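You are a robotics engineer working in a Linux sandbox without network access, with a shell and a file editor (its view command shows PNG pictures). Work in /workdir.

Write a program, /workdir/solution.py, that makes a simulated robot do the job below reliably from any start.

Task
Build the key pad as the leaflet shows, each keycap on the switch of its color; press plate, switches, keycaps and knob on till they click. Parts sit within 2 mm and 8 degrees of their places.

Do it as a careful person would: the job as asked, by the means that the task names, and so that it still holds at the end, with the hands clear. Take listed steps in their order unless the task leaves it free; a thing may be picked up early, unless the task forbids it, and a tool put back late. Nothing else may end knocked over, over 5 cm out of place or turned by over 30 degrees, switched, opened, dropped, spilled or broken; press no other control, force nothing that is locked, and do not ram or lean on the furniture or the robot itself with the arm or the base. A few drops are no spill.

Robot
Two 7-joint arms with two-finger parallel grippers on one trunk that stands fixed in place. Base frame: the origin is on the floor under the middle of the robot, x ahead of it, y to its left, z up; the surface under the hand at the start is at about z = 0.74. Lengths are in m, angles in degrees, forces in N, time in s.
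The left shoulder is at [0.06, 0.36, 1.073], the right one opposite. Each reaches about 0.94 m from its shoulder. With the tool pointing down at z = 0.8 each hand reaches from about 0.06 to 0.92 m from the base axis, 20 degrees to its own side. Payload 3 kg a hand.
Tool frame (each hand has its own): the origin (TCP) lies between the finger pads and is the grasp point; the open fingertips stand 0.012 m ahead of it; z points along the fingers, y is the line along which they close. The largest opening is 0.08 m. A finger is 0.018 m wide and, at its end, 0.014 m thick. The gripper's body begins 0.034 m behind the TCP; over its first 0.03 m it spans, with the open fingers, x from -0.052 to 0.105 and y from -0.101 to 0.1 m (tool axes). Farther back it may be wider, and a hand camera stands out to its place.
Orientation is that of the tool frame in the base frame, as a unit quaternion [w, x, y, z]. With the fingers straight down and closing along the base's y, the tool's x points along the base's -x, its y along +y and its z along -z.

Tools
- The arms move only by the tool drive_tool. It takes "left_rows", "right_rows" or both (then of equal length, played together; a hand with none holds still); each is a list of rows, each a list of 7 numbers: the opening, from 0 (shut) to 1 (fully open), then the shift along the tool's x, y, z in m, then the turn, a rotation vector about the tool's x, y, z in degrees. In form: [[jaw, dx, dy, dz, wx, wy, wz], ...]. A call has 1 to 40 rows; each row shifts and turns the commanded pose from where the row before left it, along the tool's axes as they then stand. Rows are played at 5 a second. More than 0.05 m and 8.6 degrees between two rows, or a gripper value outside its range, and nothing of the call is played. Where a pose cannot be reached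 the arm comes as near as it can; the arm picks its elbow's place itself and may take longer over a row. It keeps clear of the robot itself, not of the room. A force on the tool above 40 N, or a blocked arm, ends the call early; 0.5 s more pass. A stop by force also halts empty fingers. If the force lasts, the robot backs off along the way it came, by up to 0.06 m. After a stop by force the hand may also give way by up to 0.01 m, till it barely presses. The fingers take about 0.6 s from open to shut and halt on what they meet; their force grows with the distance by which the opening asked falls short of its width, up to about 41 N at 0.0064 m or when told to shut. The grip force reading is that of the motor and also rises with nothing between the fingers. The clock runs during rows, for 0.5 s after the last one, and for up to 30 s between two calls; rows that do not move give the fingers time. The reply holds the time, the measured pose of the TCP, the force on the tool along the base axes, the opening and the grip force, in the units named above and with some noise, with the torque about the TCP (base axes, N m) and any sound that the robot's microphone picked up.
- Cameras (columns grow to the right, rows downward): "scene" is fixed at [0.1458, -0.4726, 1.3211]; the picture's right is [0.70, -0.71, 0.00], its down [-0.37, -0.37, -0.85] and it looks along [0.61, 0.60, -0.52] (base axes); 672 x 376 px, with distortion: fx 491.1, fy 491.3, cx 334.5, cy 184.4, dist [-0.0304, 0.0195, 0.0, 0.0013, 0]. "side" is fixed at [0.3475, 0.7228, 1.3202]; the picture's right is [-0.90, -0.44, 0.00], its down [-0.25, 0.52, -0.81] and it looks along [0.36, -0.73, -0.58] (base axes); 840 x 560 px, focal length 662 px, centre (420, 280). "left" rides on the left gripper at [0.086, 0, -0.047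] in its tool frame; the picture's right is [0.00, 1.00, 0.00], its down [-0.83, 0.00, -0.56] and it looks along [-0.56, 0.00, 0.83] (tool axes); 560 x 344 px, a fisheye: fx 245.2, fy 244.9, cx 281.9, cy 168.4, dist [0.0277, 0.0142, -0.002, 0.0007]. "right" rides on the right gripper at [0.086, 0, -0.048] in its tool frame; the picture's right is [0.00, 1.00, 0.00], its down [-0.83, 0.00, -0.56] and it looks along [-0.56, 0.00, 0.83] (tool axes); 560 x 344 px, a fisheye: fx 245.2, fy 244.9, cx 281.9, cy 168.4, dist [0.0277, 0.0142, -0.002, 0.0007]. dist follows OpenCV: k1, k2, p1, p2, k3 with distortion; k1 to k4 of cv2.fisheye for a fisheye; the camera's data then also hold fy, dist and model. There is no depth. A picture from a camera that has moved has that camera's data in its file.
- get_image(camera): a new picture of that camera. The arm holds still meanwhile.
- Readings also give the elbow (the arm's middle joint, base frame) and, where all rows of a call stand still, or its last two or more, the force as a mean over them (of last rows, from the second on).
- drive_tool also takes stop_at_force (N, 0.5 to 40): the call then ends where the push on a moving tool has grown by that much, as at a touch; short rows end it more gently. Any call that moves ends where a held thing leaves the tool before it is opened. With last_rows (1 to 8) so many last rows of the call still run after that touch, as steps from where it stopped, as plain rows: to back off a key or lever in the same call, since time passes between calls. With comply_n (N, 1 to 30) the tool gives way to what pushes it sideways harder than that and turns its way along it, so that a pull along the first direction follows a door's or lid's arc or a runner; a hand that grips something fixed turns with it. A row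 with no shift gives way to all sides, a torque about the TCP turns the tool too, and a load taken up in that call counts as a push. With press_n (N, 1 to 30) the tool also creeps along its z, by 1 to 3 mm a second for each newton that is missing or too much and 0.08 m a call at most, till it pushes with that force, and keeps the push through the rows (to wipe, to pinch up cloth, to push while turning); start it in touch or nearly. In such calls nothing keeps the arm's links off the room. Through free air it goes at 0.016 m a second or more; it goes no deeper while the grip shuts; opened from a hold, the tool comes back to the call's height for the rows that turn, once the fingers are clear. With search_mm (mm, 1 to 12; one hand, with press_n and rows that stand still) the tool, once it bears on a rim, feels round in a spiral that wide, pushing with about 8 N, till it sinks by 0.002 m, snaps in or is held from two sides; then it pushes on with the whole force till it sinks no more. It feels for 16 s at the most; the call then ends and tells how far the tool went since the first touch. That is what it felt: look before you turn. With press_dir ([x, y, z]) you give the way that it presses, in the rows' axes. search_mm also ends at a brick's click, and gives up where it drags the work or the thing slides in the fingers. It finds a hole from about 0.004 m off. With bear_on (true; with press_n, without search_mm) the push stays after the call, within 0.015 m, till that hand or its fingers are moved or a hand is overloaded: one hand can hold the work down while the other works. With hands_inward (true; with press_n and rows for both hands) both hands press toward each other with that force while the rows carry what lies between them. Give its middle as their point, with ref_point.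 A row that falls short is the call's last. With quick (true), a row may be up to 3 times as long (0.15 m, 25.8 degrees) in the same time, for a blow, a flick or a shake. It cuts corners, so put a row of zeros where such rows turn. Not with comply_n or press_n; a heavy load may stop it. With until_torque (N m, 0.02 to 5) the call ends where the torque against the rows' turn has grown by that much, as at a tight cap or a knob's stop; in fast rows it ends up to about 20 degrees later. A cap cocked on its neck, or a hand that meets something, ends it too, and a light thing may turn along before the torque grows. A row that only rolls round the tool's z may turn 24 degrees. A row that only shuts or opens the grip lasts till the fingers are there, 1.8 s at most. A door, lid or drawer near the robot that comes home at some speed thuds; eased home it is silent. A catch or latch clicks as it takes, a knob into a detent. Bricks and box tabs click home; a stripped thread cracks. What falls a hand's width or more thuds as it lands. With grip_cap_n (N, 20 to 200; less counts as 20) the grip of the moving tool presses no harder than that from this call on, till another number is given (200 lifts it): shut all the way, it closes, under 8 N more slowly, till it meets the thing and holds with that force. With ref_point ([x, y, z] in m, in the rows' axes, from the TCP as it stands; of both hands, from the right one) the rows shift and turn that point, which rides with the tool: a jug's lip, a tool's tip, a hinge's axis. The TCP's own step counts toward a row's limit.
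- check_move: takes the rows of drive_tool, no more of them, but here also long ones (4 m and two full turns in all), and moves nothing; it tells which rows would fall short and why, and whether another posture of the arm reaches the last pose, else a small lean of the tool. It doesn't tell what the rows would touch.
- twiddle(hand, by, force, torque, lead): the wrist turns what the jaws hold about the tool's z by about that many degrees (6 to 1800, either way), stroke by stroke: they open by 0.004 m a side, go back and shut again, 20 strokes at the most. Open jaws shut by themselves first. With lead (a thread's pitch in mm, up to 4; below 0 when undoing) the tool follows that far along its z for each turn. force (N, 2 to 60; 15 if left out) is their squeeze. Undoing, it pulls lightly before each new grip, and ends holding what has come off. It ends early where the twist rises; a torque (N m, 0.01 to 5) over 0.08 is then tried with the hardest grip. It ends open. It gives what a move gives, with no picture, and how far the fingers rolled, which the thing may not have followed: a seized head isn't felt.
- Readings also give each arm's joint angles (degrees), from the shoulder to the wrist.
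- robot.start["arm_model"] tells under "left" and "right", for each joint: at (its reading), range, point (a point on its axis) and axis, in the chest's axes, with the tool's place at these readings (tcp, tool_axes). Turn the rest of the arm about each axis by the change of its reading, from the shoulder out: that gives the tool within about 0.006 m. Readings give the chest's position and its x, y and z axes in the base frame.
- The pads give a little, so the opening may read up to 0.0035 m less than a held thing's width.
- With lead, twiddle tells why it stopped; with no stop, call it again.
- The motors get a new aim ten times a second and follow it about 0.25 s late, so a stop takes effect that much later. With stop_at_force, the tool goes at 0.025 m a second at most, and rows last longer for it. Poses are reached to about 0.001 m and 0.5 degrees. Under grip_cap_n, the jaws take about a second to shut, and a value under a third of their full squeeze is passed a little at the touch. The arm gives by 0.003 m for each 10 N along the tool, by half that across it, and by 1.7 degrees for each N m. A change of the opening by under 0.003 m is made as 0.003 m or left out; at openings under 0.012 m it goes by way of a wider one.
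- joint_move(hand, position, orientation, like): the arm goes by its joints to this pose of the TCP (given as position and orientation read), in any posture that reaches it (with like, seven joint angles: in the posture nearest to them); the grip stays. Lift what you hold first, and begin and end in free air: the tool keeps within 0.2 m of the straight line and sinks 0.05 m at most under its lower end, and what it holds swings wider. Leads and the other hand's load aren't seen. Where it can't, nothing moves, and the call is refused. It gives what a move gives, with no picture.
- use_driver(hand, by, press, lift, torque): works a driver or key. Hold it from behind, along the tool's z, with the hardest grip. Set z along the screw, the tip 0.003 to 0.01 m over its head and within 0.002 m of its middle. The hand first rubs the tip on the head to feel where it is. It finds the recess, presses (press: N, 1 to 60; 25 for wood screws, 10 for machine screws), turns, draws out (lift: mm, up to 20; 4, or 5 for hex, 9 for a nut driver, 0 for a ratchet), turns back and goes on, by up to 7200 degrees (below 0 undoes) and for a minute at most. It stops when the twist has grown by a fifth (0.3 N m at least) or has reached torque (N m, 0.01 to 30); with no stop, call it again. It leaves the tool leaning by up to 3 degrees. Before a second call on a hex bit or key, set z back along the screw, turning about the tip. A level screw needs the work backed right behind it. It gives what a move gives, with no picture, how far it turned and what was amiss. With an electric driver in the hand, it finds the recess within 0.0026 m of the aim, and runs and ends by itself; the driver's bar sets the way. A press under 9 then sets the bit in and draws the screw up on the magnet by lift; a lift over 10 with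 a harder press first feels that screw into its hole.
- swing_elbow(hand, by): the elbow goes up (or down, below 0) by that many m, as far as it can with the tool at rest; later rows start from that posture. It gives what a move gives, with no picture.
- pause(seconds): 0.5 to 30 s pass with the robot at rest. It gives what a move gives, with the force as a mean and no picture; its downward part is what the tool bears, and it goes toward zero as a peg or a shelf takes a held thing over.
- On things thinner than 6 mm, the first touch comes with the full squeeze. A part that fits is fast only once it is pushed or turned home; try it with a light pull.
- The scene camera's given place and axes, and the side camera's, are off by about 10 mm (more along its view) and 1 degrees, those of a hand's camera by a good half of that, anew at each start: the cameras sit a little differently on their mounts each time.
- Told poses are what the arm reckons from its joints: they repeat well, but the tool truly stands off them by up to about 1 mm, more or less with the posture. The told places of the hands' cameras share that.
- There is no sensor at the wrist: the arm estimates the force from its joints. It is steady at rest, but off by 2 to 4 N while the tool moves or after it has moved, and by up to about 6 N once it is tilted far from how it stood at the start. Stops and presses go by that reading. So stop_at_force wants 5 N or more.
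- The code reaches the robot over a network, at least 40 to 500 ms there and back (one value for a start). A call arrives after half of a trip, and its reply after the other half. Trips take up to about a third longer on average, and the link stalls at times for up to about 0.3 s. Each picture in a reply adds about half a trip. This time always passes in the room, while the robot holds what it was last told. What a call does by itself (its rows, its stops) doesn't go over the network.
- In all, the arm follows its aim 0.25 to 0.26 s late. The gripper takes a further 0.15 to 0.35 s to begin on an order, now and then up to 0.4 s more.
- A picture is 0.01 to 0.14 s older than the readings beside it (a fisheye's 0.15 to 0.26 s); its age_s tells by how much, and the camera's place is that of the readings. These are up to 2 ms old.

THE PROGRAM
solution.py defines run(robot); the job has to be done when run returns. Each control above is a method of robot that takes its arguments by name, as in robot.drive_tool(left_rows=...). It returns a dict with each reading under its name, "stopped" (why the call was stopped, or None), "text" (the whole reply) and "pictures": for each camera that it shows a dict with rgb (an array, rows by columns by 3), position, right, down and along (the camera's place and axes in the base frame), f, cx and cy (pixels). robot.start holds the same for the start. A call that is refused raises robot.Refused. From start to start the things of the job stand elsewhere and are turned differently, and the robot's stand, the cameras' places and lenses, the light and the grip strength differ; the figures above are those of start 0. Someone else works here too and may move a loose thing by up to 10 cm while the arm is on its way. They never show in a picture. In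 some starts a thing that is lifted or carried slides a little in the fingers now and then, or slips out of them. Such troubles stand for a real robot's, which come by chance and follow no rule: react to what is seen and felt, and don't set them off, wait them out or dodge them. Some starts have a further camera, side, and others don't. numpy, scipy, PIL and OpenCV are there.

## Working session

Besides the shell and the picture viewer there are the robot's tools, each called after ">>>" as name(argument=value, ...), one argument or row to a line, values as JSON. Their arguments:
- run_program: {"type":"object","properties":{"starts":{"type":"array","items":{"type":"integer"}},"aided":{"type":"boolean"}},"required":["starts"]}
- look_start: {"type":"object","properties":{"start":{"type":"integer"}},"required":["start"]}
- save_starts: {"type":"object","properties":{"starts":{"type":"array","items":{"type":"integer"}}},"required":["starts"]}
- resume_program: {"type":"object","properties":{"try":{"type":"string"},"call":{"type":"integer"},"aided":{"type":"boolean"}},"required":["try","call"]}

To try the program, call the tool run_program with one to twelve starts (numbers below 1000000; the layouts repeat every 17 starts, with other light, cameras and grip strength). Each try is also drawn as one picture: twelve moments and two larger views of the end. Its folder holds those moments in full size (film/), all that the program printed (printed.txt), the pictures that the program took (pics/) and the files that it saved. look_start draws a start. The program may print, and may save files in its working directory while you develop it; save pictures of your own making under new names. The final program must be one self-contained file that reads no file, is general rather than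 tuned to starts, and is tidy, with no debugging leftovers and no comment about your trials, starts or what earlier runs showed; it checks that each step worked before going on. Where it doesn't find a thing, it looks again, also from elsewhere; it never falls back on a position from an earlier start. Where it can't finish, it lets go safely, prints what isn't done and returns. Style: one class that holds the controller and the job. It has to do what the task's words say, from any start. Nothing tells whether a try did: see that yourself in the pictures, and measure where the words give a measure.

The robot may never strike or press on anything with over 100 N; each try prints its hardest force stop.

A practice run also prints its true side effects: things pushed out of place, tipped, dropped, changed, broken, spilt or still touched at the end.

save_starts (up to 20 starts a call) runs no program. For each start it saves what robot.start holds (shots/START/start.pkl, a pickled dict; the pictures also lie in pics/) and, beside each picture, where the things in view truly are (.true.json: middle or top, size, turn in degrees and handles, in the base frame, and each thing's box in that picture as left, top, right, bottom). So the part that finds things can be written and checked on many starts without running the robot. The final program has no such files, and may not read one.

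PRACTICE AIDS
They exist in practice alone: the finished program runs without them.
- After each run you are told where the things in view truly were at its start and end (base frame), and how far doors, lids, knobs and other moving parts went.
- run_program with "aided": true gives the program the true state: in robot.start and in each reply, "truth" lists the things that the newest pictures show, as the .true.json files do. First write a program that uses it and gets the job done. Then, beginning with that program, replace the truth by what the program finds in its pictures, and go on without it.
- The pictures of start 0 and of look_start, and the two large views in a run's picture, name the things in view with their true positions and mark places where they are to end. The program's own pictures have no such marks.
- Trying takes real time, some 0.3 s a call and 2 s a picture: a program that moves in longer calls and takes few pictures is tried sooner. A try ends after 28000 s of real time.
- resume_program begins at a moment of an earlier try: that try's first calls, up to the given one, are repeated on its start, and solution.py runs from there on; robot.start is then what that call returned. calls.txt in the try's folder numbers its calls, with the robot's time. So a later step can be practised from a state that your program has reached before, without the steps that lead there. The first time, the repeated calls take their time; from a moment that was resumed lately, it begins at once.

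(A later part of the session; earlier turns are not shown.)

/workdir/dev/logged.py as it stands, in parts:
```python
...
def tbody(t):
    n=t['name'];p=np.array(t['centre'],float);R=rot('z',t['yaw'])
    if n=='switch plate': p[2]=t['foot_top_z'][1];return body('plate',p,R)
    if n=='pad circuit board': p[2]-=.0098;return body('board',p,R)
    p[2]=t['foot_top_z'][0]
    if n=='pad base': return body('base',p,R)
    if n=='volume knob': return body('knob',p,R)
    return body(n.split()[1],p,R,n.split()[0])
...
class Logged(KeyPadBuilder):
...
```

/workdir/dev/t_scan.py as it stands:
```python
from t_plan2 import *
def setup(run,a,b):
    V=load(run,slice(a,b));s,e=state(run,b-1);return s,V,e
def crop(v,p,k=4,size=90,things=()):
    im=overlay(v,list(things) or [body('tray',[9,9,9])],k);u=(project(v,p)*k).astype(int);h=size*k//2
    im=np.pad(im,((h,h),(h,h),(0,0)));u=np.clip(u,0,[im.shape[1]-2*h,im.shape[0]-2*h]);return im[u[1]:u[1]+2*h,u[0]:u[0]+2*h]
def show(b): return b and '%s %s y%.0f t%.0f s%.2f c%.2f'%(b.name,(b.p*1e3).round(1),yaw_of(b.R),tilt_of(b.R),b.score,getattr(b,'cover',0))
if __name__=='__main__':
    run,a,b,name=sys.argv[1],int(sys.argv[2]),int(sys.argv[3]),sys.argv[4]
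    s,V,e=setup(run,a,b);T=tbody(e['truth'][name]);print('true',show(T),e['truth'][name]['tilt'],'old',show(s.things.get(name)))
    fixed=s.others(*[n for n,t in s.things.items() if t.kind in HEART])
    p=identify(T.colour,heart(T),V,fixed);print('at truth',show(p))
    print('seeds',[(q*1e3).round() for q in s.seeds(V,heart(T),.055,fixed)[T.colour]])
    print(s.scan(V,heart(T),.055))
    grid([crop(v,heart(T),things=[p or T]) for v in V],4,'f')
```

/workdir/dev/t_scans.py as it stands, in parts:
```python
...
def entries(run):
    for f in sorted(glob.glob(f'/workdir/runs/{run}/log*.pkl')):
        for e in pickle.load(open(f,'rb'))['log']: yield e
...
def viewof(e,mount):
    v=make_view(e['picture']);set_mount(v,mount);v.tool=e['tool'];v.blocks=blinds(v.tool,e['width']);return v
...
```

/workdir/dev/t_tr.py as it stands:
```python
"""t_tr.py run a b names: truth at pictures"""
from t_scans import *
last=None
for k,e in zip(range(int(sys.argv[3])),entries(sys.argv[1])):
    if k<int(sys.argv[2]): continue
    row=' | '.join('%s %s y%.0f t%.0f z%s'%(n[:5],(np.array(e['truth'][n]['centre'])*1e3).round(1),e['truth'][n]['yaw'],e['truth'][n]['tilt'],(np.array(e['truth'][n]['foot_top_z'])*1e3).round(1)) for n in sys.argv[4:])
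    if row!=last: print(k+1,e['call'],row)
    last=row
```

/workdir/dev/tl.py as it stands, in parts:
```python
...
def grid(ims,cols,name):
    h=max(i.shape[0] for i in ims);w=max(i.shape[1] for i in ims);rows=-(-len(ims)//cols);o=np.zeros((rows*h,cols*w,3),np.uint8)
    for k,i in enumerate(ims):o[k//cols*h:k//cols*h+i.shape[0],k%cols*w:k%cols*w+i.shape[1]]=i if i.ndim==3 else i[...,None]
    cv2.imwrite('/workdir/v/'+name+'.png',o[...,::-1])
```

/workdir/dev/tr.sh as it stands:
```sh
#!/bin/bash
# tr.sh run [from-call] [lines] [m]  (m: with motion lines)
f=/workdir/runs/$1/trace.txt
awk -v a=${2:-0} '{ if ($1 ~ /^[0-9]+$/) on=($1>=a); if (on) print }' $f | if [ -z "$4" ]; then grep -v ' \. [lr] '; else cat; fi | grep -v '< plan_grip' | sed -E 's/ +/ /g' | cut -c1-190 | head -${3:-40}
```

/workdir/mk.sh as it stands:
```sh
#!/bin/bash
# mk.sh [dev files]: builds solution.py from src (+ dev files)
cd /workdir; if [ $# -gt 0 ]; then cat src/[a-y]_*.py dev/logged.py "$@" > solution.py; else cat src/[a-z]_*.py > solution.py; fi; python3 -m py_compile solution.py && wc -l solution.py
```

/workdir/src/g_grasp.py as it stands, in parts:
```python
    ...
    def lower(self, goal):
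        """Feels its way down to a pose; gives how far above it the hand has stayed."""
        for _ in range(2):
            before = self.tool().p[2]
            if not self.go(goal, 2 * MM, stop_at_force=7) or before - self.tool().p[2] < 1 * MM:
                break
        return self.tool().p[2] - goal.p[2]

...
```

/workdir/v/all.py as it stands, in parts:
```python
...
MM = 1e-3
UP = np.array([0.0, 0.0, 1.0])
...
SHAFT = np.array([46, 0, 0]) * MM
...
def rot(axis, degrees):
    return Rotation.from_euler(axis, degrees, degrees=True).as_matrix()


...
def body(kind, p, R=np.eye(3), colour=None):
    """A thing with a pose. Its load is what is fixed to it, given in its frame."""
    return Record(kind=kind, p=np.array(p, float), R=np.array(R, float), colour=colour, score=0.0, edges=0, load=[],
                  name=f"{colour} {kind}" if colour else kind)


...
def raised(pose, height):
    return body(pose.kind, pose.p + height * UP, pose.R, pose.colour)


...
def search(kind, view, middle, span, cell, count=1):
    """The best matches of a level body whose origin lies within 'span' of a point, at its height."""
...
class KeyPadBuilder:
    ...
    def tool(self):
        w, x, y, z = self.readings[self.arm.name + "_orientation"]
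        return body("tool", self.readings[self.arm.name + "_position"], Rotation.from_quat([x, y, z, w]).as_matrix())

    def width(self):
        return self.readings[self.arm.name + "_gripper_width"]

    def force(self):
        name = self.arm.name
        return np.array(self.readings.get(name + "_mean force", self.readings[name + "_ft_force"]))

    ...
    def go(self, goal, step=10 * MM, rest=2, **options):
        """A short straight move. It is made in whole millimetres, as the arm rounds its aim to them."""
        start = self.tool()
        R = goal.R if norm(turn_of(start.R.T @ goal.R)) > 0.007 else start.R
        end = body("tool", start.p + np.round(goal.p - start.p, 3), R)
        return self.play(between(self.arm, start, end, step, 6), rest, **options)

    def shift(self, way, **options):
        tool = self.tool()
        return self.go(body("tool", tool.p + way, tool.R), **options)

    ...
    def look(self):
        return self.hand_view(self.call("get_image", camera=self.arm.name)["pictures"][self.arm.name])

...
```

```bash
cd /workdir/dev; python3 t_tr.py 049_start8 14 50 base board plate | cut -c1-200 | awk '{k=$0; sub(/^[^ ]+ +[^ ]+ /,"",k); if (k!=p) print; p=k}' | head -40; cd ..; dev/tr.sh 049_start8 133 400 m | awk '$1<300' | grep -v "match\|> locate\|swing_el\| \. r " | cut -c1-165 | head -70
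```

```text
15 46 base [ 670. -168.  754.] y-34 t0 z[740. 769.] | board [ 624. -258.  808.] y-33 t1 z[796. 820.] | plate [ 699. -352.  757.] y94 t0 z[756. 759.]
16 48 base [ 670. -168.  754.] y-34 t0 z[740. 769.] | board [ 671. -170.  804.] y-33 t1 z[792. 816.] | plate [ 699. -352.  757.] y94 t0 z[756. 759.]
17 58 base [ 670. -168.  754.] y-34 t0 z[740. 769.] | board [ 671. -168.  770.] y-33 t0 z[758. 781.] | plate [ 699. -352.  757.] y94 t0 z[756. 759.]
22 76 base [ 670. -168.  754.] y-34 t0 z[740. 769.] | board [ 671. -168.  770.] y-33 t0 z[758. 781.] | plate [ 626. -259.  797.] y-33 t0 z[795. 799.]
23 78 base [ 670. -168.  754.] y-34 t0 z[740. 769.] | board [ 671. -168.  770.] y-33 t0 z[758. 781.] | plate [ 671. -170.  798.] y-34 t0 z[796. 800.]
24 90 base [ 670. -168.  754.] y-34 t0 z[740. 769.] | board [ 671. -168.  770.] y-33 t0 z[758. 781.] | plate [ 670. -168.  764.] y-34 t0 z[763. 766.]
26 116 base [ 671. -168.  754.] y-34 t0 z[740. 769.] | board [ 674. -170.  769.] y-33 t0 z[757. 781.] | plate [ 670. -168.  766.] y-34 t1 z[763. 769.]
29 127 base [ 670. -169.  754.] y-33 t0 z[740. 769.] | board [ 674. -171.  769.] y-33 t0 z[757. 781.] | plate [716. -79. 797.] y-33 t1 z[795. 800.]
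30 129 base [ 670. -169.  754.] y-33 t0 z[740. 769.] | board [ 674. -171.  769.] y-33 t0 z[757. 781.] | plate [ 673. -172.  798.] y-33 t0 z[796. 799.]
31 131 base [ 670. -169.  754.] y-33 t0 z[740. 769.] | board [ 674. -171.  769.] y-33 t0 z[757. 781.] | plate [721. -82. 796.] y-34 t1 z[794. 798.]
32 133 base [ 670. -169.  754.] y-33 t0 z[740. 769.] | board [ 674. -171.  769.] y-33 t0 z[757. 781.] | plate [ 674. -171.  798.] y-33 t0 z[796. 800.]
33 149 base [ 672. -171.  754.] y-33 t0 z[740. 769.] | board [ 676. -173.  769.] y-32 t0 z[757. 781.] | plate [ 608. -249.  795.] y-33 t1 z[793. 798.]
34 151 base [ 672. -171.  754.] y-33 t0 z[740. 769.] | board [ 676. -173.  769.] y-32 t0 z[757. 781.] | plate [ 675. -172.  797.] y-32 t1 z[794. 799.]
35 153 base [ 672. -171.  754.] y-33 t0 z[740. 769.] | board [ 676. -173.  769.] y-32 t0 z[757. 781.] | plate [720. -84. 796.] y-32 t1 z[794. 799.]
36 155 base [ 672. -171.  754.] y-33 t0 z[740. 769.] | board [ 676. -173.  769.] y-32 t0 z[757. 781.] | plate [ 676. -172.  797.] y-33 t0 z[795. 799.]
37 174 base [ 673. -173.  754.] y-32 t0 z[740. 769.] | board [ 677. -175.  769.] y-32 t0 z[757. 781.] | plate [ 611. -252.  795.] y-32 t1 z[793. 798.]
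38 176 base [ 673. -173.  754.] y-32 t0 z[740. 769.] | board [ 677. -175.  769.] y-32 t0 z[757. 781.] | plate [ 677. -174.  798.] y-32 t1 z[795. 800.]
39 196 base [ 676. -173.  754.] y-33 t0 z[740. 769.] | board [ 679. -175.  769.] y-33 t0 z[757. 781.] | plate [ 767. -104.  751.] y-3 t19 z[740. 762.]
42 207 base [ 609. -250.  791.] y-33 t0 z[776. 806.] | board [ 613. -252.  806.] y-33 t0 z[794. 818.] | plate [ 767. -104.  751.] y-3 t19 z[740. 762.]
43 211 base [ 673. -276.  906.] y12 t0 z[891. 920.] | board [ 677. -275.  921.] y12 t0 z[909. 932.] | plate [ 767. -104.  751.] y-3 t19 z[740. 762.]
44 214 base [ 609. -250.  791.] y-33 t0 z[777. 806.] | board [ 613. -252.  806.] y-33 t0 z[794. 818.] | plate [ 767. -104.  751.] y-3 t19 z[740. 762.]
45 217 base [ 700. -274. 1026.] y27 t0 z[1011. 1040.] | board [ 703. -272. 1041.] y27 t0 z[1029. 1052.] | plate [ 767. -104.  751.] y-3 t19 z[740. 762.]
46 220 base [ 609. -249.  790.] y-33 t0 z[776. 805.] | board [ 612. -251.  805.] y-33 t0 z[793. 817.] | plate [ 767. -104.  751.] y-3 t19 z[740. 762.]
47 222 base [ 609. -250.  790.] y-33 t0 z[775. 805.] | board [ 612. -251.  805.] y-33 t0 z[793. 817.] | plate [ 767. -104.  751.] y-3 t19 z[740. 762.]
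48 225 base [ 672. -277.  906.] y12 t0 z[891. 920.] | board [ 676. -276.  920.] y12 t0 z[908. 932.] | plate [ 767. -104.  751.] y-3 t19 z[740. 762.]
49 228 base [ 609. -249.  790.] y-33 t0 z[776. 805.] | board [ 613. -251.  805.] y-33 t0 z[793. 817.] | plate [ 767. -104.  751.] y-3 t19 z[740. 762.]
50 231 base [ 699. -274. 1026.] y27 t0 z[1011. 1040.] | board [ 703. -272. 1040.] y27 t0 z[1029. 1052.] | plate [ 767. -104.  751.] y-3 t19 z[740. 762.]
 133 32 243 < check_hold [<plate [-0.64 0.71 6.69] y-0.4 t179.6 s0.00>, 0.9537] <plate [-0.64 0.71 6.69] y-0.4 t179.6 s0.00> true [-1.56 0.15 5.1 ] t0 (0.1s)
 133 32 243 < track base True <base [ 672.35 -171.94 737.25] y-32.7 t1.0 s0.68> (0.0s)
 133 32 243 < line_up <tool [ 673.12 -171.16 768.93] y-33.1 t179.1 s0.00> (0.6s)
 133 32 243 > feel_in [<tool [ 673.12 -171.16 768.93] y-33.1 t179.1 s0.00>, 0.011, 0.0032]
 146 32 276 < feel_in False (0.1s)
 146 32 276 ! insert RuntimeError("the plate doesn't go in")
 146 32 276 > recover []
 147 32 278 > insert []
 147 32 278 > line_up []
 151 34 285 < check_hold [<plate [-0.25 0.7 6.29] y-0.2 t178.9 s0.00>, 0.9725] <plate [-0.25 0.7 6.29] y-0.2 t178.9 s0.00> true [-1.75 -0.19 4.51] t1 (0.1s)
 151 34 285 < track base False <base [ 675.92 -174.19 737.71] y-32.1 t0.1 s0.79> (0.0s)
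 155 36 292 < check_hold [<plate [-0.5 0.75 6.33] y-0.2 t179.0 s0.00>, 0.9444] <plate [-0.5 0.75 6.33] y-0.2 t179.0 s0.00> true [-1.16 -0.72 5.01] t0 (0.1s)
 155 36 292 < track base True <base [ 674.23 -173.96 736.97] y-32.0 t1.1 s0.67> (0.0s)
 155 36 292 < line_up <tool [ 675.16 -173.01 768.28] y-32.3 t178.5 s0.00> (0.6s)
 155 36 292 > feel_in [<tool [ 675.16 -173.01 768.28] y-32.3 t178.5 s0.00>, 0.011, 0.0032]
 171 36 328 < feel_in False (0.1s)
 171 36 328 ! insert RuntimeError("the plate doesn't go in")
 171 36 328 > recover []
 172 36 330 > insert []
 172 36 330 > line_up []
 176 38 336 < check_hold [<plate [-0.78 0.78 6.11] y-0.3 t179.0 s0.00>, 0.8981] <plate [-0.78 0.78 6.11] y-0.3 t179.0 s0.00> true [-1.11 -0.58 4.32] t1 (0.1s)
 176 38 336 < track base True <base [ 676.58 -174.05 736.71] y-33.0 t1.2 s0.62> (0.0s)
 176 38 336 < line_up <tool [ 677.13 -173.85 767.82] y-33.3 t179.6 s0.00> (0.3s)
 176 38 336 > feel_in [<tool [ 677.13 -173.85 767.82] y-33.3 t179.6 s0.00>, 0.011, 0.0032]
 188 38 368 < feel_in False (0.1s)
 188 38 368 ! insert RuntimeError("the plate doesn't go in")
 188 38 368 > recover []
 189 38 370 > set_down []
 189 38 370 < plan_drop <tool [ 768.83 -105.26 751.82] y-3.4 t180.0 s0.00> (0.7s)
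 194 38 382 > take [board]
 198 40 387 < track board True <board [ 679.84 -176.73 758.31] y-32.9 t0.2 s1.00> (0.0s)
 198 40 387 < locate <board [ 679.84 -176.73 758.31] y-32.9 t0.2 s1.00> (0.6s)
 198 40 387 > pick [board, <grip right sq1 c1.9 o66.0 [ 679.83 -176.7 767.01] y147 l0>, [<>, <>]]
 205 41 400 < pick None <board [ 0.25 -0. 7.36] y0.0 t180.0 s0.00> (0.1s)
 205 41 400 > insert []
 205 41 400 > line_up []
 220 46 433 ! line_up RuntimeError('the base is not to be seen')
 220 46 433 ! insert RuntimeError('the base is not to be seen')
 220 46 433 > recover []
 220 46 433 > insert []
 220 46 433 > line_up []
 234 51 464 ! line_up RuntimeError('the base is not to be seen')
 234 51 464 ! insert RuntimeError('the base is not to be seen')
 234 51 464 > recover []
 234 51 464 > insert []
 234 51 464 > line_up []
 249 56 495 ! line_up RuntimeError('the base is not to be seen')
 249 56 495 ! insert RuntimeError('the base is not to be seen')
 249 56 495 > recover []
 249 56 495 > set_down []
 249 56 495 < plan_drop <tool [ 815.79 -249.86 751.82] y-33.1 t180.0 s0.00> (0.7s)
 253 56 506 > take [board]
 258 58 517 < track board True <board [ 814.24 -250.38 758.36] y-33.0 t0.3 s1.00> (0.0s)
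 258 58 517 < locate <board [ 814.24 -250.38 758.36] y-33.0 t0.3 s1.00> (0.7s)
 258 58 517 < is_seated board False (0.0s)
 258 58 517 > pick [board, <grip right sq1 c1.5 o66.0 [ 814.28 -250.4 766.06] y-33 l0>, [<>, <>]]
 267 59 533 < pick None <board [-0.36 -0. 8.06] y180.0 t179.8 s0.00> (0.1s)
 267 59 533 > insert []
 267 59 533 > line_up []
 279 64 561 ! line_up RuntimeError('the base is not to be seen')
 279 64 561 ! insert RuntimeError('the base is not to be seen')
 279 64 561 > recover []
 279 64 561 > insert []
 279 64 561 > line_up []
 291 69 587 ! line_up RuntimeError('the base is not to be seen')
 291 69 587 ! insert RuntimeError('the base is not to be seen')
 291 69 587 > recover []
 291 69 587 > insert []
 291 69 587 > line_up []
```

```bash
cd /workdir/dev; python3 t_tr.py 041_start2 14 34 base board plate | cut -c1-200 | awk '{k=$0; sub(/^[^ ]+ +[^ ]+ /,"",k); if (k!=p) print; p=k}' | head -12; cd ..; dev/tr.sh 041_start2 60 400 m | grep -A22 -m1 "check_hold \[<plate" | cut -c1-165; ls dev/x*.py; grep -l "" runs/04[2-5]_start2/printed.txt | xargs tail -n 12 | cut -c1-200
```

```text
15 43 base [667. 123. 754.] y-30 t0 z[740. 769.] | board [708. 214. 808.] y-30 t0 z[796. 820.] | plate [640. 329. 757.] y-91 t0 z[756. 759.]
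16 45 base [667. 123. 754.] y-30 t0 z[740. 769.] | board [666. 122. 805.] y-30 t0 z[794. 817.] | plate [640. 329. 757.] y-91 t0 z[756. 759.]
17 53 base [667. 123. 754.] y-30 t0 z[740. 769.] | board [667. 123. 770.] y-30 t0 z[758. 781.] | plate [640. 329. 757.] y-91 t0 z[756. 759.]
22 71 base [667. 123. 754.] y-30 t0 z[740. 769.] | board [667. 123. 770.] y-30 t0 z[758. 781.] | plate [724. 204. 797.] y-29 t0 z[796. 799.]
23 73 base [667. 123. 754.] y-30 t0 z[740. 769.] | board [667. 123. 770.] y-30 t0 z[758. 781.] | plate [666. 124. 798.] y-30 t0 z[797. 800.]
24 83 base [668. 123. 754.] y-30 t0 z[740. 769.] | board [671. 121. 769.] y-29 t0 z[757. 781.] | plate [668. 123. 766.] y-30 t1 z[763. 769.]
31 141 base [668. 123. 754.] y-29 t0 z[740. 769.] | board [671. 120. 769.] y-29 t0 z[757. 781.] | plate [626.  31. 798.] y-30 t1 z[796. 801.]
32 143 base [668. 123. 754.] y-29 t0 z[740. 769.] | board [671. 120. 769.] y-29 t0 z[757. 781.] | plate [670. 120. 799.] y-28 t1 z[796. 802.]
33 158 base [668. 123. 754.] y-29 t0 z[740. 769.] | board [671. 120. 769.] y-29 t0 z[757. 781.] | plate [727. 203. 798.] y-29 t0 z[797. 800.]
34 160 base [668. 123. 754.] y-29 t0 z[740. 769.] | board [671. 120. 769.] y-29 t0 z[757. 781.] | plate [672. 120. 798.] y-30 t1 z[795. 800.]
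 73 23 150 < check_hold [<plate [ 1.14 -0.81 6.82] y180.0 t179.8 s0.00>, 0.9083] <plate [ 1.14 -0.81 6.82] y180.0 t179.8 s0.00> true [0.79 1.16 6.4 ] t0 (0.1s)
 73 23 150 < track base True <base [666.53 121.5 738.94] y-29.6 t0.7 s0.74> (0.0s)
 73 23 150 < line_up <tool [667.66 121.89 770.77] y150.4 t179.5 s0.00> (0.3s)
 73 23 150 > feel_in [<tool [667.66 121.89 770.77] y150.4 t179.5 s0.00>, 0.011, 0.0032]
 74 23 153 . l 6 [668.3 121.1 780.8] F [-0.3 -1. 1.1] w57.3 
 75 23 154 . l 1 [667. 121.3 782. ] F [ 0.6 -0.6 -0.8] w57.3 
 76 23 156 . l 1 [668.4 122.9 781.4] F [ 0.6 -0.3 -0.5] w57.3 
 77 23 158 . l 6 [668. 122.7 777.7] F [-0.2 -1.4 1.4] w57.3 stopped in row 5 (left hand): the force on the tool changed 
 78 23 161 . l 11 [668. 122.8 776.6] F [-2.2 -1.6 -1.6] w57.3 
 79 23 163 . l 4 [668.2 122.9 773.4] F [-1.2 -1.7 2.3] w57.3 stopped in row 5 (left hand): the force on the tool changed 
 79 23 163 < feel_in True (0.0s)
 80 23 165 . l 0 [668.2 122.8 772.5] F [-0.8 -2.2 1.4] w63.4 
 81 23 167 . l 5 [668.6 122.5 800.2] F [-0.4 -0.2 -0. ] w63.4 
 81 23 167 > take [plate]
 81 23 167 > locate [plate, -29.77]
 82 23 169 . l 3 [657.8 87.8 851.9] F [-0. -0.6 -1.9] w80.0 
 83 24 169 < match plate <plate [667.29 122.53 766.96] y-29.7 t1.7 s0.98> (0.3s)
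 84 24 172 . l 3 [693.5 147.9 852. ] F [-1. -1.2 0.4] w80.0 
 85 25 172 < track plate True <plate [667.38 122.49 766.94] y-29.7 t1.7 s0.99> (0.0s)
 85 25 172 < locate <plate [667.38 122.49 766.94] y-29.7 t1.7 s0.99> (0.4s)
 85 25 172 < is_seated plate True (0.0s)
 85 25 172 > finish [plate]
 85 25 172 > press [<plate [667.38 122.49 766.94] y-29.7 t1.7 s0.99>]
dev/x1.py
dev/x10.py
dev/x11.py
dev/x12.py
dev/x13.py
dev/x14.py
dev/x15.py
dev/x16.py
dev/x17.py
dev/x18.py
dev/x2.py
dev/x20.py
dev/x21.py
dev/x22.py
dev/x23.py
dev/x24.py
dev/x25.py
dev/x3.py
dev/x30.py
dev/x31.py
dev/x32.py
dev/x33.py
dev/x4.py
dev/x5.py
dev/x6.py
dev/x7.py
dev/x8.py
dev/x8h.py
dev/x9.py
dev/x_base.py
dev/xlib.py
==> runs/042_start2/printed.txt <==
pad base [0.667, 0.123, 0.754] -30.0 0 [0.74, 0.769]
pad circuit board [0.667, 0.123, 0.77] -29.0 0 [0.758, 0.781]
switch plate [0.668, 0.123, 0.769] -30.0 1 [0.766, 0.771]

==> runs/043_start2/printed.txt <==
pad base [0.668, 0.123, 0.754] -30.0 0 [0.74, 0.769]
pad circuit board [0.671, 0.121, 0.769] -29.0 0 [0.757, 0.781]
switch plate [0.668, 0.123, 0.766] -30.0 2 [0.762, 0.769]

==> runs/044_start2/printed.txt <==
25 base is not to be seen.
76 base is not to be seen.
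128 base is not to be seen.
calls 128 todo ['board', 'plate']

==> runs/045_start2/printed.txt <==
[0.6681, 0.1226, 0.7754] [-0.8, -1.3, -1.2] [([0.667, 0.123, 0.77], -29.0, 0), ([0.668, 0.123, 0.767], -30.0, 1)] False
[0.6682, 0.1226, 0.7742] [-0.6, -1.5, -0.3] [([0.667, 0.123, 0.77], -29.0, 0), ([0.667, 0.123, 0.766], -30.0, 1)] False
[0.6682, 0.1226, 0.7743] [-0.5, -1.4, -0.2] [([0.667, 0.123, 0.77], -29.0, 0), ([0.667, 0.123, 0.766], -30.0, 1)] False
[0.6679, 0.1226, 0.7728] [0.2, -0.4, 0.4] [([0.667, 0.123, 0.77], -29.0, 0), ([0.668, 0.123, 0.765], -30.0, 1)] False
[0.6681, 0.1226, 0.7726] [0.3, -0.4, 2.4] [([0.667, 0.123, 0.77], -29.0, 0), ([0.668, 0.123, 0.765], -30.0, 0)] False
[0.6681, 0.1225, 0.7724] [-0.3, -0.3, 4.5] [([0.667, 0.123, 0.77], -29.0, 0), ([0.668, 0.123, 0.764], -30.0, 0)] False
[0.6681, 0.1225, 0.7723] [-1.5, 0.2, 7.0] [([0.667, 0.123, 0.77], -29.0, 0), ([0.668, 0.123, 0.764], -30.0, 0)] False
[0.6682, 0.1225, 0.7723] [-1.4, 0.2, 6.6] [([0.668, 0.123, 0.77], -30.0, 0), ([0.668, 0.123, 0.764], -30.0, 0)] False
[0.6681, 0.1226, 0.7722] [-2.6, 0.7, 9.0] [([0.668, 0.123, 0.77], -30.0, 0), ([0.668, 0.123, 0.764], -30.0, 0)] False
```

```bash
cd /workdir; for r in runs/0{33,35,37,41,49}_start*; do f=$r/trace.txt; [ -f $f ] || continue; python3 - $f <<'EOF'
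import sys,re,numpy as np
L=open(sys.argv[1]).read().split('\n')
k=[i for i,l in enumerate(L) if '> press [<plate' in l]
if not k: sys.exit()
k=k[0];vec=lambda l,n=0:np.array(re.findall(r'\[([-\d. ]+)\]',l)[n].split(),float)
j=next(i for i in range(k,len(L)) if '> push' in L[i]);pz=vec(L[j])[2]
st=[(round(vec(l)[2]-pz,1),vec(l,1)[2]) for l in L[k:j] if 'stopped' in l]
e=next(i for i in range(j,len(L)) if '< push' in L[i]);P=[(round(vec(l)[2]-pz,1),vec(l,1)[2]) for l in L[j+1:e] if ' . ' in l]
c=[i for i,l in enumerate(L[j+1:e]) if 'snap' in l]
pl=vec(L[k])[2]-(pz-12.3);t=re.search(r' t([\d.]+)',L[k])[1]
print(sys.argv[1][5:-10],'rest %.1f t%s'%(pl,t),'stops',[(float(a),float(b)) for a,b in st],'push',[(float(a),float(b)) for a,b in P[max(c[0]-1,0):c[0]+1]] if c else None)
EOF
done
```

```text
033_start1 rest 1.1 t0.2 stops [] push [(1.3, 26.8), (0.4, 28.9)]
033_start11 rest 1.1 t0.3 stops [] push [(1.9, 24.4), (1.0, 26.6)]
033_start2 rest 1.3 t0.1 stops [] push [(1.0, 18.4), (-0.2, 20.0)]
033_start6 rest 1.6 t0.5 stops [(2.9, 1.7)] push [(2.5, 25.5), (1.6, 26.1)]
033_start8 rest 1.1 t0.3 stops [] push [(2.3, 21.4), (1.4, 23.0)]
033_start9 rest 1.1 t0.3 stops [] push [(1.4, 22.1), (0.6, 24.7)]
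037_start0 rest 1.3 t0.3 stops [] push [(1.6, 26.0), (0.7, 27.9)]
037_start1 rest 1.4 t0.2 stops [] push [(1.5, 26.8), (0.9, 29.4)]
037_start10 rest 0.6 t0.2 stops [] push [(1.4, 26.2), (0.8, 28.4)]
037_start12 rest 0.7 t0.1 stops [] push [(1.1, 22.5), (0.4, 25.5)]
037_start14 rest 1.0 t0.1 stops [] push [(1.0, 19.7), (0.3, 21.5)]
037_start3 rest 1.2 t0.2 stops [] push [(0.2, 25.3), (-0.4, 26.6)]
037_start5 rest 1.0 t0.2 stops [] push [(2.2, 27.5), (1.2, 28.8)]
037_start9 rest 1.2 t0.3 stops [] push [(1.7, 24.6), (0.8, 25.5)]
041_start2 rest 3.0 t1.7 stops [(3.6, 0.9)] push None
041_start4 rest 1.4 t0.1 stops [(2.5, 0.5)] push [(2.1, 24.4), (1.2, 25.7)]
041_start6 rest 1.4 t0.2 stops [(2.4, 1.8)] push [(2.0, 26.2), (1.1, 28.6)]
041_start7 rest 1.1 t0.2 stops [] push [(1.8, 23.0), (0.8, 23.5)]
049_start11 rest 1.2 t0.2 stops [] push [(1.3, 22.3), (0.2, 25.3)]
049_start13 rest 1.1 t0.2 stops [] push [(1.5, 21.2), (0.6, 22.6)]
049_start15 rest 1.1 t0.1 stops [] push [(0.6, 24.9), (-0.4, 28.2)]
049_start16 rest 1.3 t0.3 stops [] push [(2.0, 21.4), (1.1, 23.4)]
049_start17 rest 1.2 t0.0 stops [(1.8, -1.6)] push [(1.4, 19.1), (0.4, 21.9)]
049_start8 rest 1.6 t0.0 stops [(2.2, 4.3), (3.6, 3.6)] push None
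```

```bash
cd /workdir; cat dev/x33.py; cat > dev/x40.py <<'EOF'
def tr(s):
    s.look();T=s.truth
    b,p,a=(T[k] for k in('board','plate','base'))
    return 'board-base %s plate z %s t%d'%((np.array(b['centre'])-a['centre'])*1e3,p['foot_top_z'],p['tilt'])
def run(robot):
    s=Logged(robot);s.arm=s.arms[1];s.arm.jaw=0
    goal=body('tool',np.array([670.53,-169.26,777.01])*MM,s.tool().R)
    for k in range(8):
        h=s.lower(goal);print(k,'%.1f'%(h*1e3),s.force(),tr(s))
        s.go(raised(goal,3*MM))
EOF
./mk.sh dev/x40.py
```

```text
def script(s):
    s.cap=300;s.redo_board()
    while s.todo[0] in('board','plate') and s.spent[s.todo[0]]<12:
        s.spent[s.todo[0]]+=1;s.attempt(s.advance,s.todo[0])
1916 solution.py
```

>>> resume_program(
  try="049_start8",
  call=97,
  aided=true,
)

```text
start 8: the program ran to its end; ended at 216 s after 25 calls; force stops 0; side effects: pad plate is still touched; picture: runs/050_start8/film.png
truly, at the start (base frame, m): pad base middle [0.67, -0.168, 0.754], turned -34.0 degrees; pad circuit board middle [0.604, -0.359, 0.768], turned 94.0 degrees; switch plate middle [0.699, -0.352, 0.757], turned 94.0 degrees; red switch middle [0.726, 0.031, 0.752], turned -69.0 degrees; yellow switch middle [0.574, 0.025, 0.752], turned 60.0 degrees; blue switch middle [0.606, 0.12, 0.752], turned -3.0 degrees; green switch middle [0.735, -0.013, 0.752], turned 90.0 degrees; orange switch middle [0.704, 0.066, 0.752], turned -27.0 degrees; purple switch middle [0.706, 0.113, 0.752], turned 121.0 degrees; red keycap middle [0.743, 0.118, 0.749], turned 129.0 degrees; yellow keycap middle [0.675, -0.027, 0.749], turned -36.0 degrees; blue keycap middle [0.588, -0.013, 0.749], turned 90.0 degrees; green keycap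 middle [0.772, -0.055, 0.745], turned 94.0 degrees; orange keycap middle [0.683, 0.013, 0.749], turned 51.0 degrees; purple keycap middle [0.636, -0.013, 0.749], turned 90.0 degrees; volume knob middle [0.72, -0.071, 0.748], turned -58.0 degrees
truly, at the end (base frame, m): pad base middle [0.671, -0.168, 0.754], turned -34.0 degrees; pad circuit board middle [0.674, -0.17, 0.769], turned -33.0 degrees; switch plate middle [0.671, -0.168, 0.766], turned -34.0 degrees; red switch middle [0.726, 0.031, 0.752], turned -69.0 degrees; yellow switch middle [0.574, 0.025, 0.752], turned 60.0 degrees; blue switch middle [0.606, 0.12, 0.752], turned -3.0 degrees; green switch middle [0.735, -0.013, 0.752], turned 90.0 degrees; orange switch middle [0.704, 0.066, 0.752], turned -27.0 degrees; purple switch middle [0.706, 0.113, 0.752], turned 121.0 degrees; red keycap middle [0.743, 0.118, 0.749], turned 129.0 degrees; yellow keycap middle [0.675, -0.027, 0.749], turned -36.0 degrees; blue keycap middle [0.588, -0.013, 0.749], turned 90.0 degrees; green keycap middle [0.772, -0.055, 0.745], turned 94.0 degrees; orange keycap middle [0.683, 0.013, 0.749], turned 51.0 degrees; purple keycap middle [0.636, -0.013, 0.749], turned 90.0 degrees; volume knob middle [0.72, -0.071, 0.748], turned -58.0 degrees
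0 2.6 [-0.81  0.65  3.57] board-base [ 4. -2. 15.] plate z [0.762, 0.769] t1
1 2.5 [-3.21 -0.34  9.63] board-base [ 4. -2. 15.] plate z [0.762, 0.769] t2
2 2.7 [-5.41 -1.01 14.04] board-base [ 4. -2. 15.] plate z [0.763, 0.769] t1
3 2.6 [-2.48 -0.78  6.78] board-base [ 4. -2. 15.] plate z [0.762, 0.769] t2
4 2.8 [0.  0.7 1.7] board-base [ 3. -2. 15.] plate z [0.763, 0.769] t1
5 2.6 [-0.52  1.23  6.38] board-base [ 3. -2. 15.] plate z [0.762, 0.769] t2
6 2.7 [-3.34  0.48 12.8 ] board-base [ 3. -2. 15.] plate z [0.763, 0.769] t1
7 2.7 [-2.6  -0.54  7.72] board-base [ 3. -2. 15.] plate z [0.763, 0.769] t1
```

```bash
cd /workdir/dev; cat > t_enc.py <<'EOF'
from t_scans import *
from t_scan import crop
ims=[]
for a in sys.argv[1:]:
    run,k=a.split(':');k=int(k)
    E=[e for i,e in zip(range(k+1),entries(run)) if i>=k-1]
    b=tbody(E[-1]['truth']['plate']);p=b.p+b.R@SHAFT
    for e in E:
        v=viewof(e,e['mount']);ims.append(cv2.resize(crop(v,p+b.R[:,0]*.004,k=4,size=110),(400,400)))
grid(ims,4,'f')
EOF
python3 t_enc.py 049_start8:24 049_start8:26 049_start16:24 049_start11:24; cd ..; cat > dev/x40.py <<'EOF'
def tr(s):
    s.look();T=s.truth
    b,p,a=(T[k] for k in('board','plate','base'))
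    return 'board-base %s %s plate %s z %s t%d'%((np.array(b['centre'])-a['centre'])*1e3,b['foot_top_z'],(np.array(p['centre'])-a['centre'])*1e3,p['foot_top_z'],p['tilt'])
def run(robot):
    s=Logged(robot);s.arm=s.arms[1];s.arm.jaw=0
    for k in range(14):
        s.shift(-MM*UP);print(k,'%.1f'%(s.tool().p[2]*1e3),s.force(),s.clicks,tr(s))
        if s.clicks: break
EOF
./mk.sh dev/x40.py
```

```text
1915 solution.py
```

View /workdir/v/f.png

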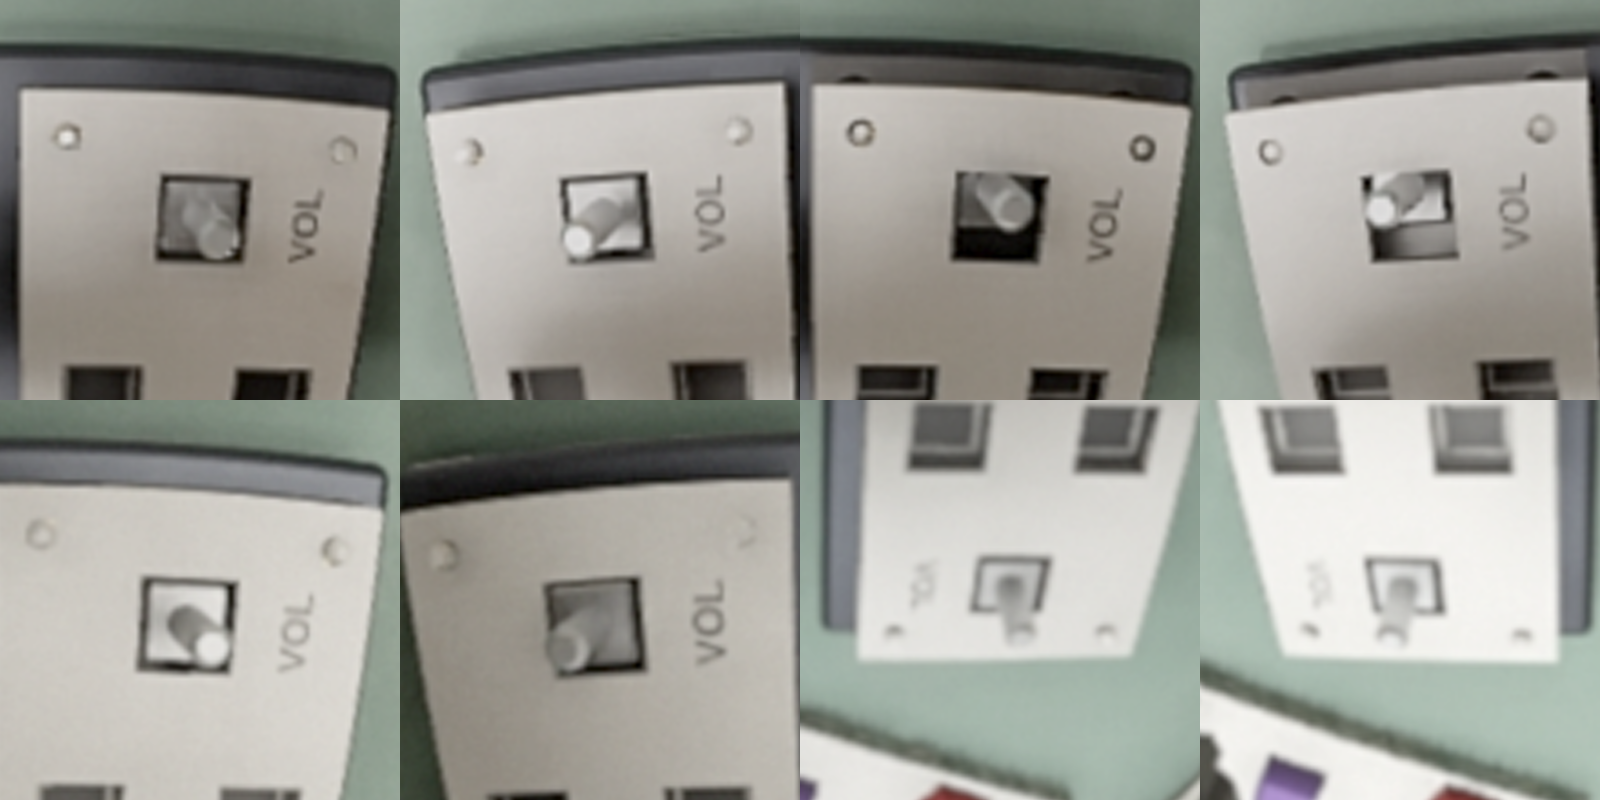

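>>> resume_program(
  try="049_start8",
  call=97,
  aided=true,
)

```text
start 8: the program ran to its end; ended at 212 s after 28 calls; force stops 0; side effects: pad plate is still touched; picture: runs/051_start8/film.png
truly, at the start (base frame, m): pad base middle [0.67, -0.168, 0.754], turned -34.0 degrees; pad circuit board middle [0.604, -0.359, 0.768], turned 94.0 degrees; switch plate middle [0.699, -0.352, 0.757], turned 94.0 degrees; red switch middle [0.726, 0.031, 0.752], turned -69.0 degrees; yellow switch middle [0.574, 0.025, 0.752], turned 60.0 degrees; blue switch middle [0.606, 0.12, 0.752], turned -3.0 degrees; green switch middle [0.735, -0.013, 0.752], turned 90.0 degrees; orange switch middle [0.704, 0.066, 0.752], turned -27.0 degrees; purple switch middle [0.706, 0.113, 0.752], turned 121.0 degrees; red keycap middle [0.743, 0.118, 0.749], turned 129.0 degrees; yellow keycap middle [0.675, -0.027, 0.749], turned -36.0 degrees; blue keycap middle [0.588, -0.013, 0.749], turned 90.0 degrees; green keycap middle [0.772, -0.055, 0.745], turned 94.0 degrees; orange keycap middle [0.683, 0.013, 0.749], turned 51.0 degrees; purple keycap middle [0.636, -0.013, 0.749], turned 90.0 degrees; volume knob middle [0.72, -0.071, 0.748], turned -58.0 degrees
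truly, at the end (base frame, m): pad base middle [0.67, -0.168, 0.754], turned -34.0 degrees; pad circuit board middle [0.671, -0.168, 0.77], turned -34.0 degrees; switch plate middle [0.671, -0.168, 0.764], turned -34.0 degrees; red switch middle [0.726, 0.031, 0.752], turned -69.0 degrees; yellow switch middle [0.574, 0.025, 0.752], turned 60.0 degrees; blue switch middle [0.606, 0.12, 0.752], turned -3.0 degrees; green switch middle [0.735, -0.013, 0.752], turned 90.0 degrees; orange switch middle [0.704, 0.066, 0.752], turned -27.0 degrees; purple switch middle [0.706, 0.113, 0.752], turned 121.0 degrees; red keycap middle [0.743, 0.118, 0.749], turned 129.0 degrees; yellow keycap middle [0.675, -0.027, 0.749], turned -36.0 degrees; blue keycap middle [0.588, -0.013, 0.749], turned 90.0 degrees; green keycap middle [0.772, -0.055, 0.745], turned 94.0 degrees; orange keycap middle [0.683, 0.013, 0.749], turned 51.0 degrees; purple keycap middle [0.636, -0.013, 0.749], turned 90.0 degrees; volume knob middle [0.72, -0.071, 0.748], turned -58.0 degrees
0 778.5 [ 0.01 -0.14  0.71] 0 board-base [ 1.  0. 16.] [0.758, 0.781] plate [ 0.  0. 10.] z [0.763, 0.766] t0
1 778.3 [ 0.17 -0.09  2.51] 0 board-base [ 1.  0. 16.] [0.758, 0.781] plate [ 0.  0. 10.] z [0.763, 0.766] t0
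2 778.2 [-0.53 -0.35  5.43] 0 board-base [ 1.  0. 16.] [0.758, 0.781] plate [ 0.  0. 10.] z [0.763, 0.766] t0
3 778.1 [-1.27 -0.53  7.54] 0 board-base [ 1.  0. 16.] [0.758, 0.781] plate [ 1.  0. 10.] z [0.763, 0.766] t0
4 778.1 [-0.42  0.3   8.97] 0 board-base [ 1.  0. 16.] [0.758, 0.781] plate [ 1.  0. 10.] z [0.763, 0.766] t0
5 778.0 [-1.24  0.08 10.9 ] 0 board-base [ 1.  0. 16.] [0.758, 0.781] plate [ 1.  0. 10.] z [0.763, 0.766] t0
6 778.0 [-2.2  -0.26 13.05] 0 board-base [ 1.  0. 16.] [0.758, 0.781] plate [ 1.  0. 10.] z [0.763, 0.766] t0
7 778.0 [-3.02 -0.57 14.91] 0 board-base [ 1.  0. 16.] [0.758, 0.781] plate [ 1.  0. 10.] z [0.763, 0.766] t0
8 778.0 [-3.05 -0.58 15.2 ] 0 board-base [ 1.  0. 16.] [0.758, 0.781] plate [ 1.  0. 10.] z [0.763, 0.766] t0
9 777.9 [-4.02 -0.95 17.29] 0 board-base [ 1.  0. 16.] [0.758, 0.781] plate [ 1.  0. 10.] z [0.763, 0.766] t0
10 777.9 [-4.95 -1.31 19.45] 0 board-base [ 1.  0. 16.] [0.758, 0.781] plate [ 1.  0. 10.] z [0.763, 0.766] t0
11 777.9 [-5.84 -1.62 21.51] 0 board-base [ 1.  0. 16.] [0.758, 0.781] plate [ 1.  0. 10.] z [0.763, 0.766] t0
12 777.8 [-6.79 -1.96 23.7 ] 0 board-base [ 1.  0. 16.] [0.758, 0.781] plate [ 1.  0. 10.] z [0.763, 0.766] t0
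13 777.8 [-7.68 -2.29 25.74] 0 board-base [ 1.  0. 16.] [0.758, 0.781] plate [ 1.  0. 10.] z [0.763, 0.766] t0
```

```bash
cd /workdir; cat > dev/x40.py <<'EOF'
def tr(s):
    s.look();T=s.truth
    b,p,a=(T[k] for k in('board','plate','base'))
    return 'board-base %s plate t%d'%((np.array(b['centre'])-a['centre'])*1e3,p['tilt'])
def run(robot):
    s=Logged(robot);s.arm=s.arms[1];s.arm.jaw=0
    def rep(tag):
        t=tr(s);print(tag,'%.1f'%(s.tool().p[2]*1e3),s.force(),s.width(),s.clicks,t,(s.readings['stopped'] or '')[:200]);return 't0' not in t
    for k in range(4):
        s.shift(-2*MM*UP)
        if rep('2mm'): return
    s.shift(8*MM*UP)
    for k in range(3):
        s.shift(-8*MM*UP,step=2*MM)
        if rep('8mm'): return
        s.shift(8*MM*UP)
    goal=body('tool',np.array([670.53,-169.26,777.01])*MM,s.tool().R)
    for k in range(4):
        s.go(raised(goal,3*MM))
        for j in range(2):
            s.go(goal,2*MM,stop_at_force=7)
            if rep('stop'): return
EOF
./mk.sh dev/x40.py
```

```text
1928 solution.py
```

>>> resume_program(
  try="049_start8",
  call=97,
  aided=true,
)

```text
start 8: the program ran to its end; ended at 196 s after 8 calls; force stops 0; side effects: pad plate is still touched; picture: runs/052_start8/film.png
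truly, at the start (base frame, m): pad base middle [0.67, -0.168, 0.754], turned -34.0 degrees; pad circuit board middle [0.604, -0.359, 0.768], turned 94.0 degrees; switch plate middle [0.699, -0.352, 0.757], turned 94.0 degrees; red switch middle [0.726, 0.031, 0.752], turned -69.0 degrees; yellow switch middle [0.574, 0.025, 0.752], turned 60.0 degrees; blue switch middle [0.606, 0.12, 0.752], turned -3.0 degrees; green switch middle [0.735, -0.013, 0.752], turned 90.0 degrees; orange switch middle [0.704, 0.066, 0.752], turned -27.0 degrees; purple switch middle [0.706, 0.113, 0.752], turned 121.0 degrees; red keycap middle [0.743, 0.118, 0.749], turned 129.0 degrees; yellow keycap middle [0.675, -0.027, 0.749], turned -36.0 degrees; blue keycap middle [0.588, -0.013, 0.749], turned 90.0 degrees; green keycap middle [0.772, -0.055, 0.745], turned 94.0 degrees; orange keycap middle [0.683, 0.013, 0.749], turned 51.0 degrees; purple keycap middle [0.636, -0.013, 0.749], turned 90.0 degrees; volume knob middle [0.72, -0.071, 0.748], turned -58.0 degrees
truly, at the end (base frame, m): pad base middle [0.67, -0.168, 0.754], turned -34.0 degrees; pad circuit board middle [0.674, -0.17, 0.769], turned -33.0 degrees; switch plate middle [0.671, -0.168, 0.765], turned -34.0 degrees; red switch middle [0.726, 0.031, 0.752], turned -69.0 degrees; yellow switch middle [0.574, 0.025, 0.752], turned 60.0 degrees; blue switch middle [0.606, 0.12, 0.752], turned -3.0 degrees; green switch middle [0.735, -0.013, 0.752], turned 90.0 degrees; orange switch middle [0.704, 0.066, 0.752], turned -27.0 degrees; purple switch middle [0.706, 0.113, 0.752], turned 121.0 degrees; red keycap middle [0.743, 0.118, 0.749], turned 129.0 degrees; yellow keycap middle [0.675, -0.027, 0.749], turned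 -36.0 degrees; blue keycap middle [0.588, -0.013, 0.749], turned 90.0 degrees; green keycap middle [0.772, -0.055, 0.745], turned 94.0 degrees; orange keycap middle [0.683, 0.013, 0.749], turned 51.0 degrees; purple keycap middle [0.636, -0.013, 0.749], turned 90.0 degrees; volume knob middle [0.72, -0.071, 0.748], turned -58.0 degrees
2mm 778.3 [-0.2  -0.29  2.57] 0.0 0 board-base [ 1.  0. 16.] plate t0 
2mm 778.2 [-1.17 -0.63  7.13] 0.0 0 board-base [ 1.  0. 16.] plate t0 
2mm 778.1 [-3.64 -1.71 11.59] 0.0 0 board-base [ 1.  0. 16.] plate t0 
2mm 779.3 [-2.49  0.   15.5 ] 0.0 0 board-base [ 4. -2. 15.] plate t2
```

```bash
cd /workdir; for r in runs/0{33,35,37,41,49}_start*; do f=$r/trace.txt; [ -f $f ] || continue; echo "$r end=$(tail -1 $f | awk '{print $1,$3}') : $(grep -E "! (pick|line_up).*not where" $f | sed -E "s/ +/ /g; s/RuntimeError\('the//; s/is not where it was'\)//" | awk '{printf "[%s t%s %s %s] ",$1,$3,$6,$7}') slips: $(grep -E "! (take|insert|set_down).*slipped" $f | awk '{printf "t%s ",$3}')"; done; cd dev; for r in 033_start8 033_start2; do python3 t_tr.py $r 1 60 base board | cut -c1-200 | awk '{k=$0; sub(/^[^ ]+ +[^ ]+ /,"",k); if (k!=p) print; p=k}' | head -12; done
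```

```text
runs/033_start1 end=146 373 :  slips: 
runs/033_start11 end=123 300 :  slips: 
runs/033_start2 end=695 1635 :  slips: t72 t544 t1216 
runs/033_start6 end=159 404 :  slips: t113 
runs/033_start8 end=605 1130 :  slips: 
runs/033_start9 end=605 1185 :  slips: 
runs/035_start0 end=<knob 614.4 :  slips: 
runs/035_start1 end=<knob 153.22 :  slips: 
runs/035_start10 end=<knob 162.14 :  slips: 
runs/035_start12 end=<knob 163.21 :  slips: 
runs/035_start13 end=<knob -22.58 :  slips: 
runs/035_start14 end=<knob 115.44 :  slips: 
runs/035_start16 end=<knob 78.4 :  slips: 
runs/035_start3 end=<knob 732.18 :  slips: 
runs/035_start5 end=<knob 213.15 :  slips: 
runs/035_start7 end=<knob 118.24 :  slips: 
runs/035_start8 end=<knob -70.67 :  slips: 
runs/035_start9 end=<knob 63.56 :  slips: 
runs/037_start0 end=2137 4721 :  slips: t1046 
runs/037_start1 end=631 1651 :  slips: t1258 
runs/037_start10 end=897 2143 : [338 t775 green switch]  slips: t1038 
runs/037_start12 end=960 2079 :  slips: 
runs/037_start14 end=962 2077 :  slips: 
runs/037_start3 end=2545 7173 :  slips: 
runs/037_start5 end=825 1681 :  slips: t155 
runs/037_start9 end=1134 2635 : [335 t775 orange switch]  slips: t148 t2525 
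runs/041_start2 end=508 1117 :  slips: 
runs/041_start4 end=719 1330 :  slips: t90 
runs/041_start6 end=580 1266 :  slips: 
runs/041_start7 end=874 1788 :  slips: t546 
runs/049_start11 end=1519 3439 : [389 t904 green switch]  slips: t415 t1060 t1913 
runs/049_start13 end=1181 2540 : [304 t657 blue switch] [310 t667 blue switch]  slips: 
runs/049_start15 end=1153 2737 : [366 t908 green switch]  slips: t2161 
runs/049_start16 end=816 1650 : [347 t724 purple switch]  slips: 
runs/049_start17 end=1250 2646 : [990 t2104 purple keycap]  slips: t608 t1291 
runs/049_start8 end=325 687 :  slips: 
2 5 base [ 670. -168.  754.] y-34 t0 z[740. 769.] | board [ 604. -359.  768.] y94 t0 z[756. 779.]
15 36 base [ 670. -168.  754.] y-34 t0 z[740. 769.] | board [ 625. -258.  807.] y-34 t0 z[795. 819.]
16 38 base [ 670. -168.  754.] y-34 t0 z[740. 769.] | board [ 671. -170.  804.] y-34 t1 z[792. 817.]
17 47 base [ 671. -168.  754.] y-34 t0 z[740. 769.] | board [ 671. -168.  770.] y-34 t0 z[758. 781.]
26 88 base [ 671. -168.  754.] y-34 t0 z[740. 769.] | board [ 671. -167.  770.] y-34 t0 z[758. 781.]
33 124 base [ 671. -168.  754.] y-33 t0 z[740. 769.] | board [ 671. -168.  770.] y-33 t0 z[758. 781.]
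2 5 base [667. 123. 754.] y-30 t0 z[740. 769.] | board [745. 308. 767.] y49 t4 z[751. 783.]
15 36 base [667. 123. 754.] y-30 t0 z[740. 769.] | board [732. 274. 768.] y22 t6 z[752. 784.]
18 47 base [667. 123. 754.] y-30 t0 z[740. 769.] | board [747. 191. 806.] y-29 t0 z[795. 818.]
19 49 base [667. 123. 754.] y-30 t0 z[740. 769.] | board [667. 122. 805.] y-29 t0 z[793. 817.]
20 56 base [667. 123. 754.] y-30 t0 z[740. 769.] | board [667. 123. 770.] y-30 t0 z[758. 781.]
```

```bash
cd /workdir; cat > dev/x40.py <<'EOF'
def tr(s):
    s.look();T=s.truth
    b,p,a=(T[k] for k in('board','plate','base'))
    return 'board-base %s plate t%d'%((np.array(b['centre'])-a['centre'])*1e3,p['tilt'])
def run(robot):
    s=Logged(robot);s.arm=s.arms[1];s.arm.jaw=0;R=s.tool().R;X=rot('z',-33.6)[:,0]
    def rep(tag):
        t=tr(s);print(tag,'%.1f'%(s.tool().p[2]*1e3),s.force(),s.clicks,t,(s.readings['stopped'] or '')[:20]);return 't0' not in t
    for x,step in((0,1),(0,1),(-26,2),(-26,2),(-26,8),(22,2),(22,2),(0,2),(0,2)):
        s.go(body('tool',np.array([670.53,-169.26,780])*MM+X*x*MM,R))
        for k in range(8//step+(step==1)): s.shift(-step*MM*UP)
        if rep((x,step)): return
        s.shift(9*MM*UP,step=2*MM)
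EOF
./mk.sh dev/x40.py
```

```text
1919 solution.py
```

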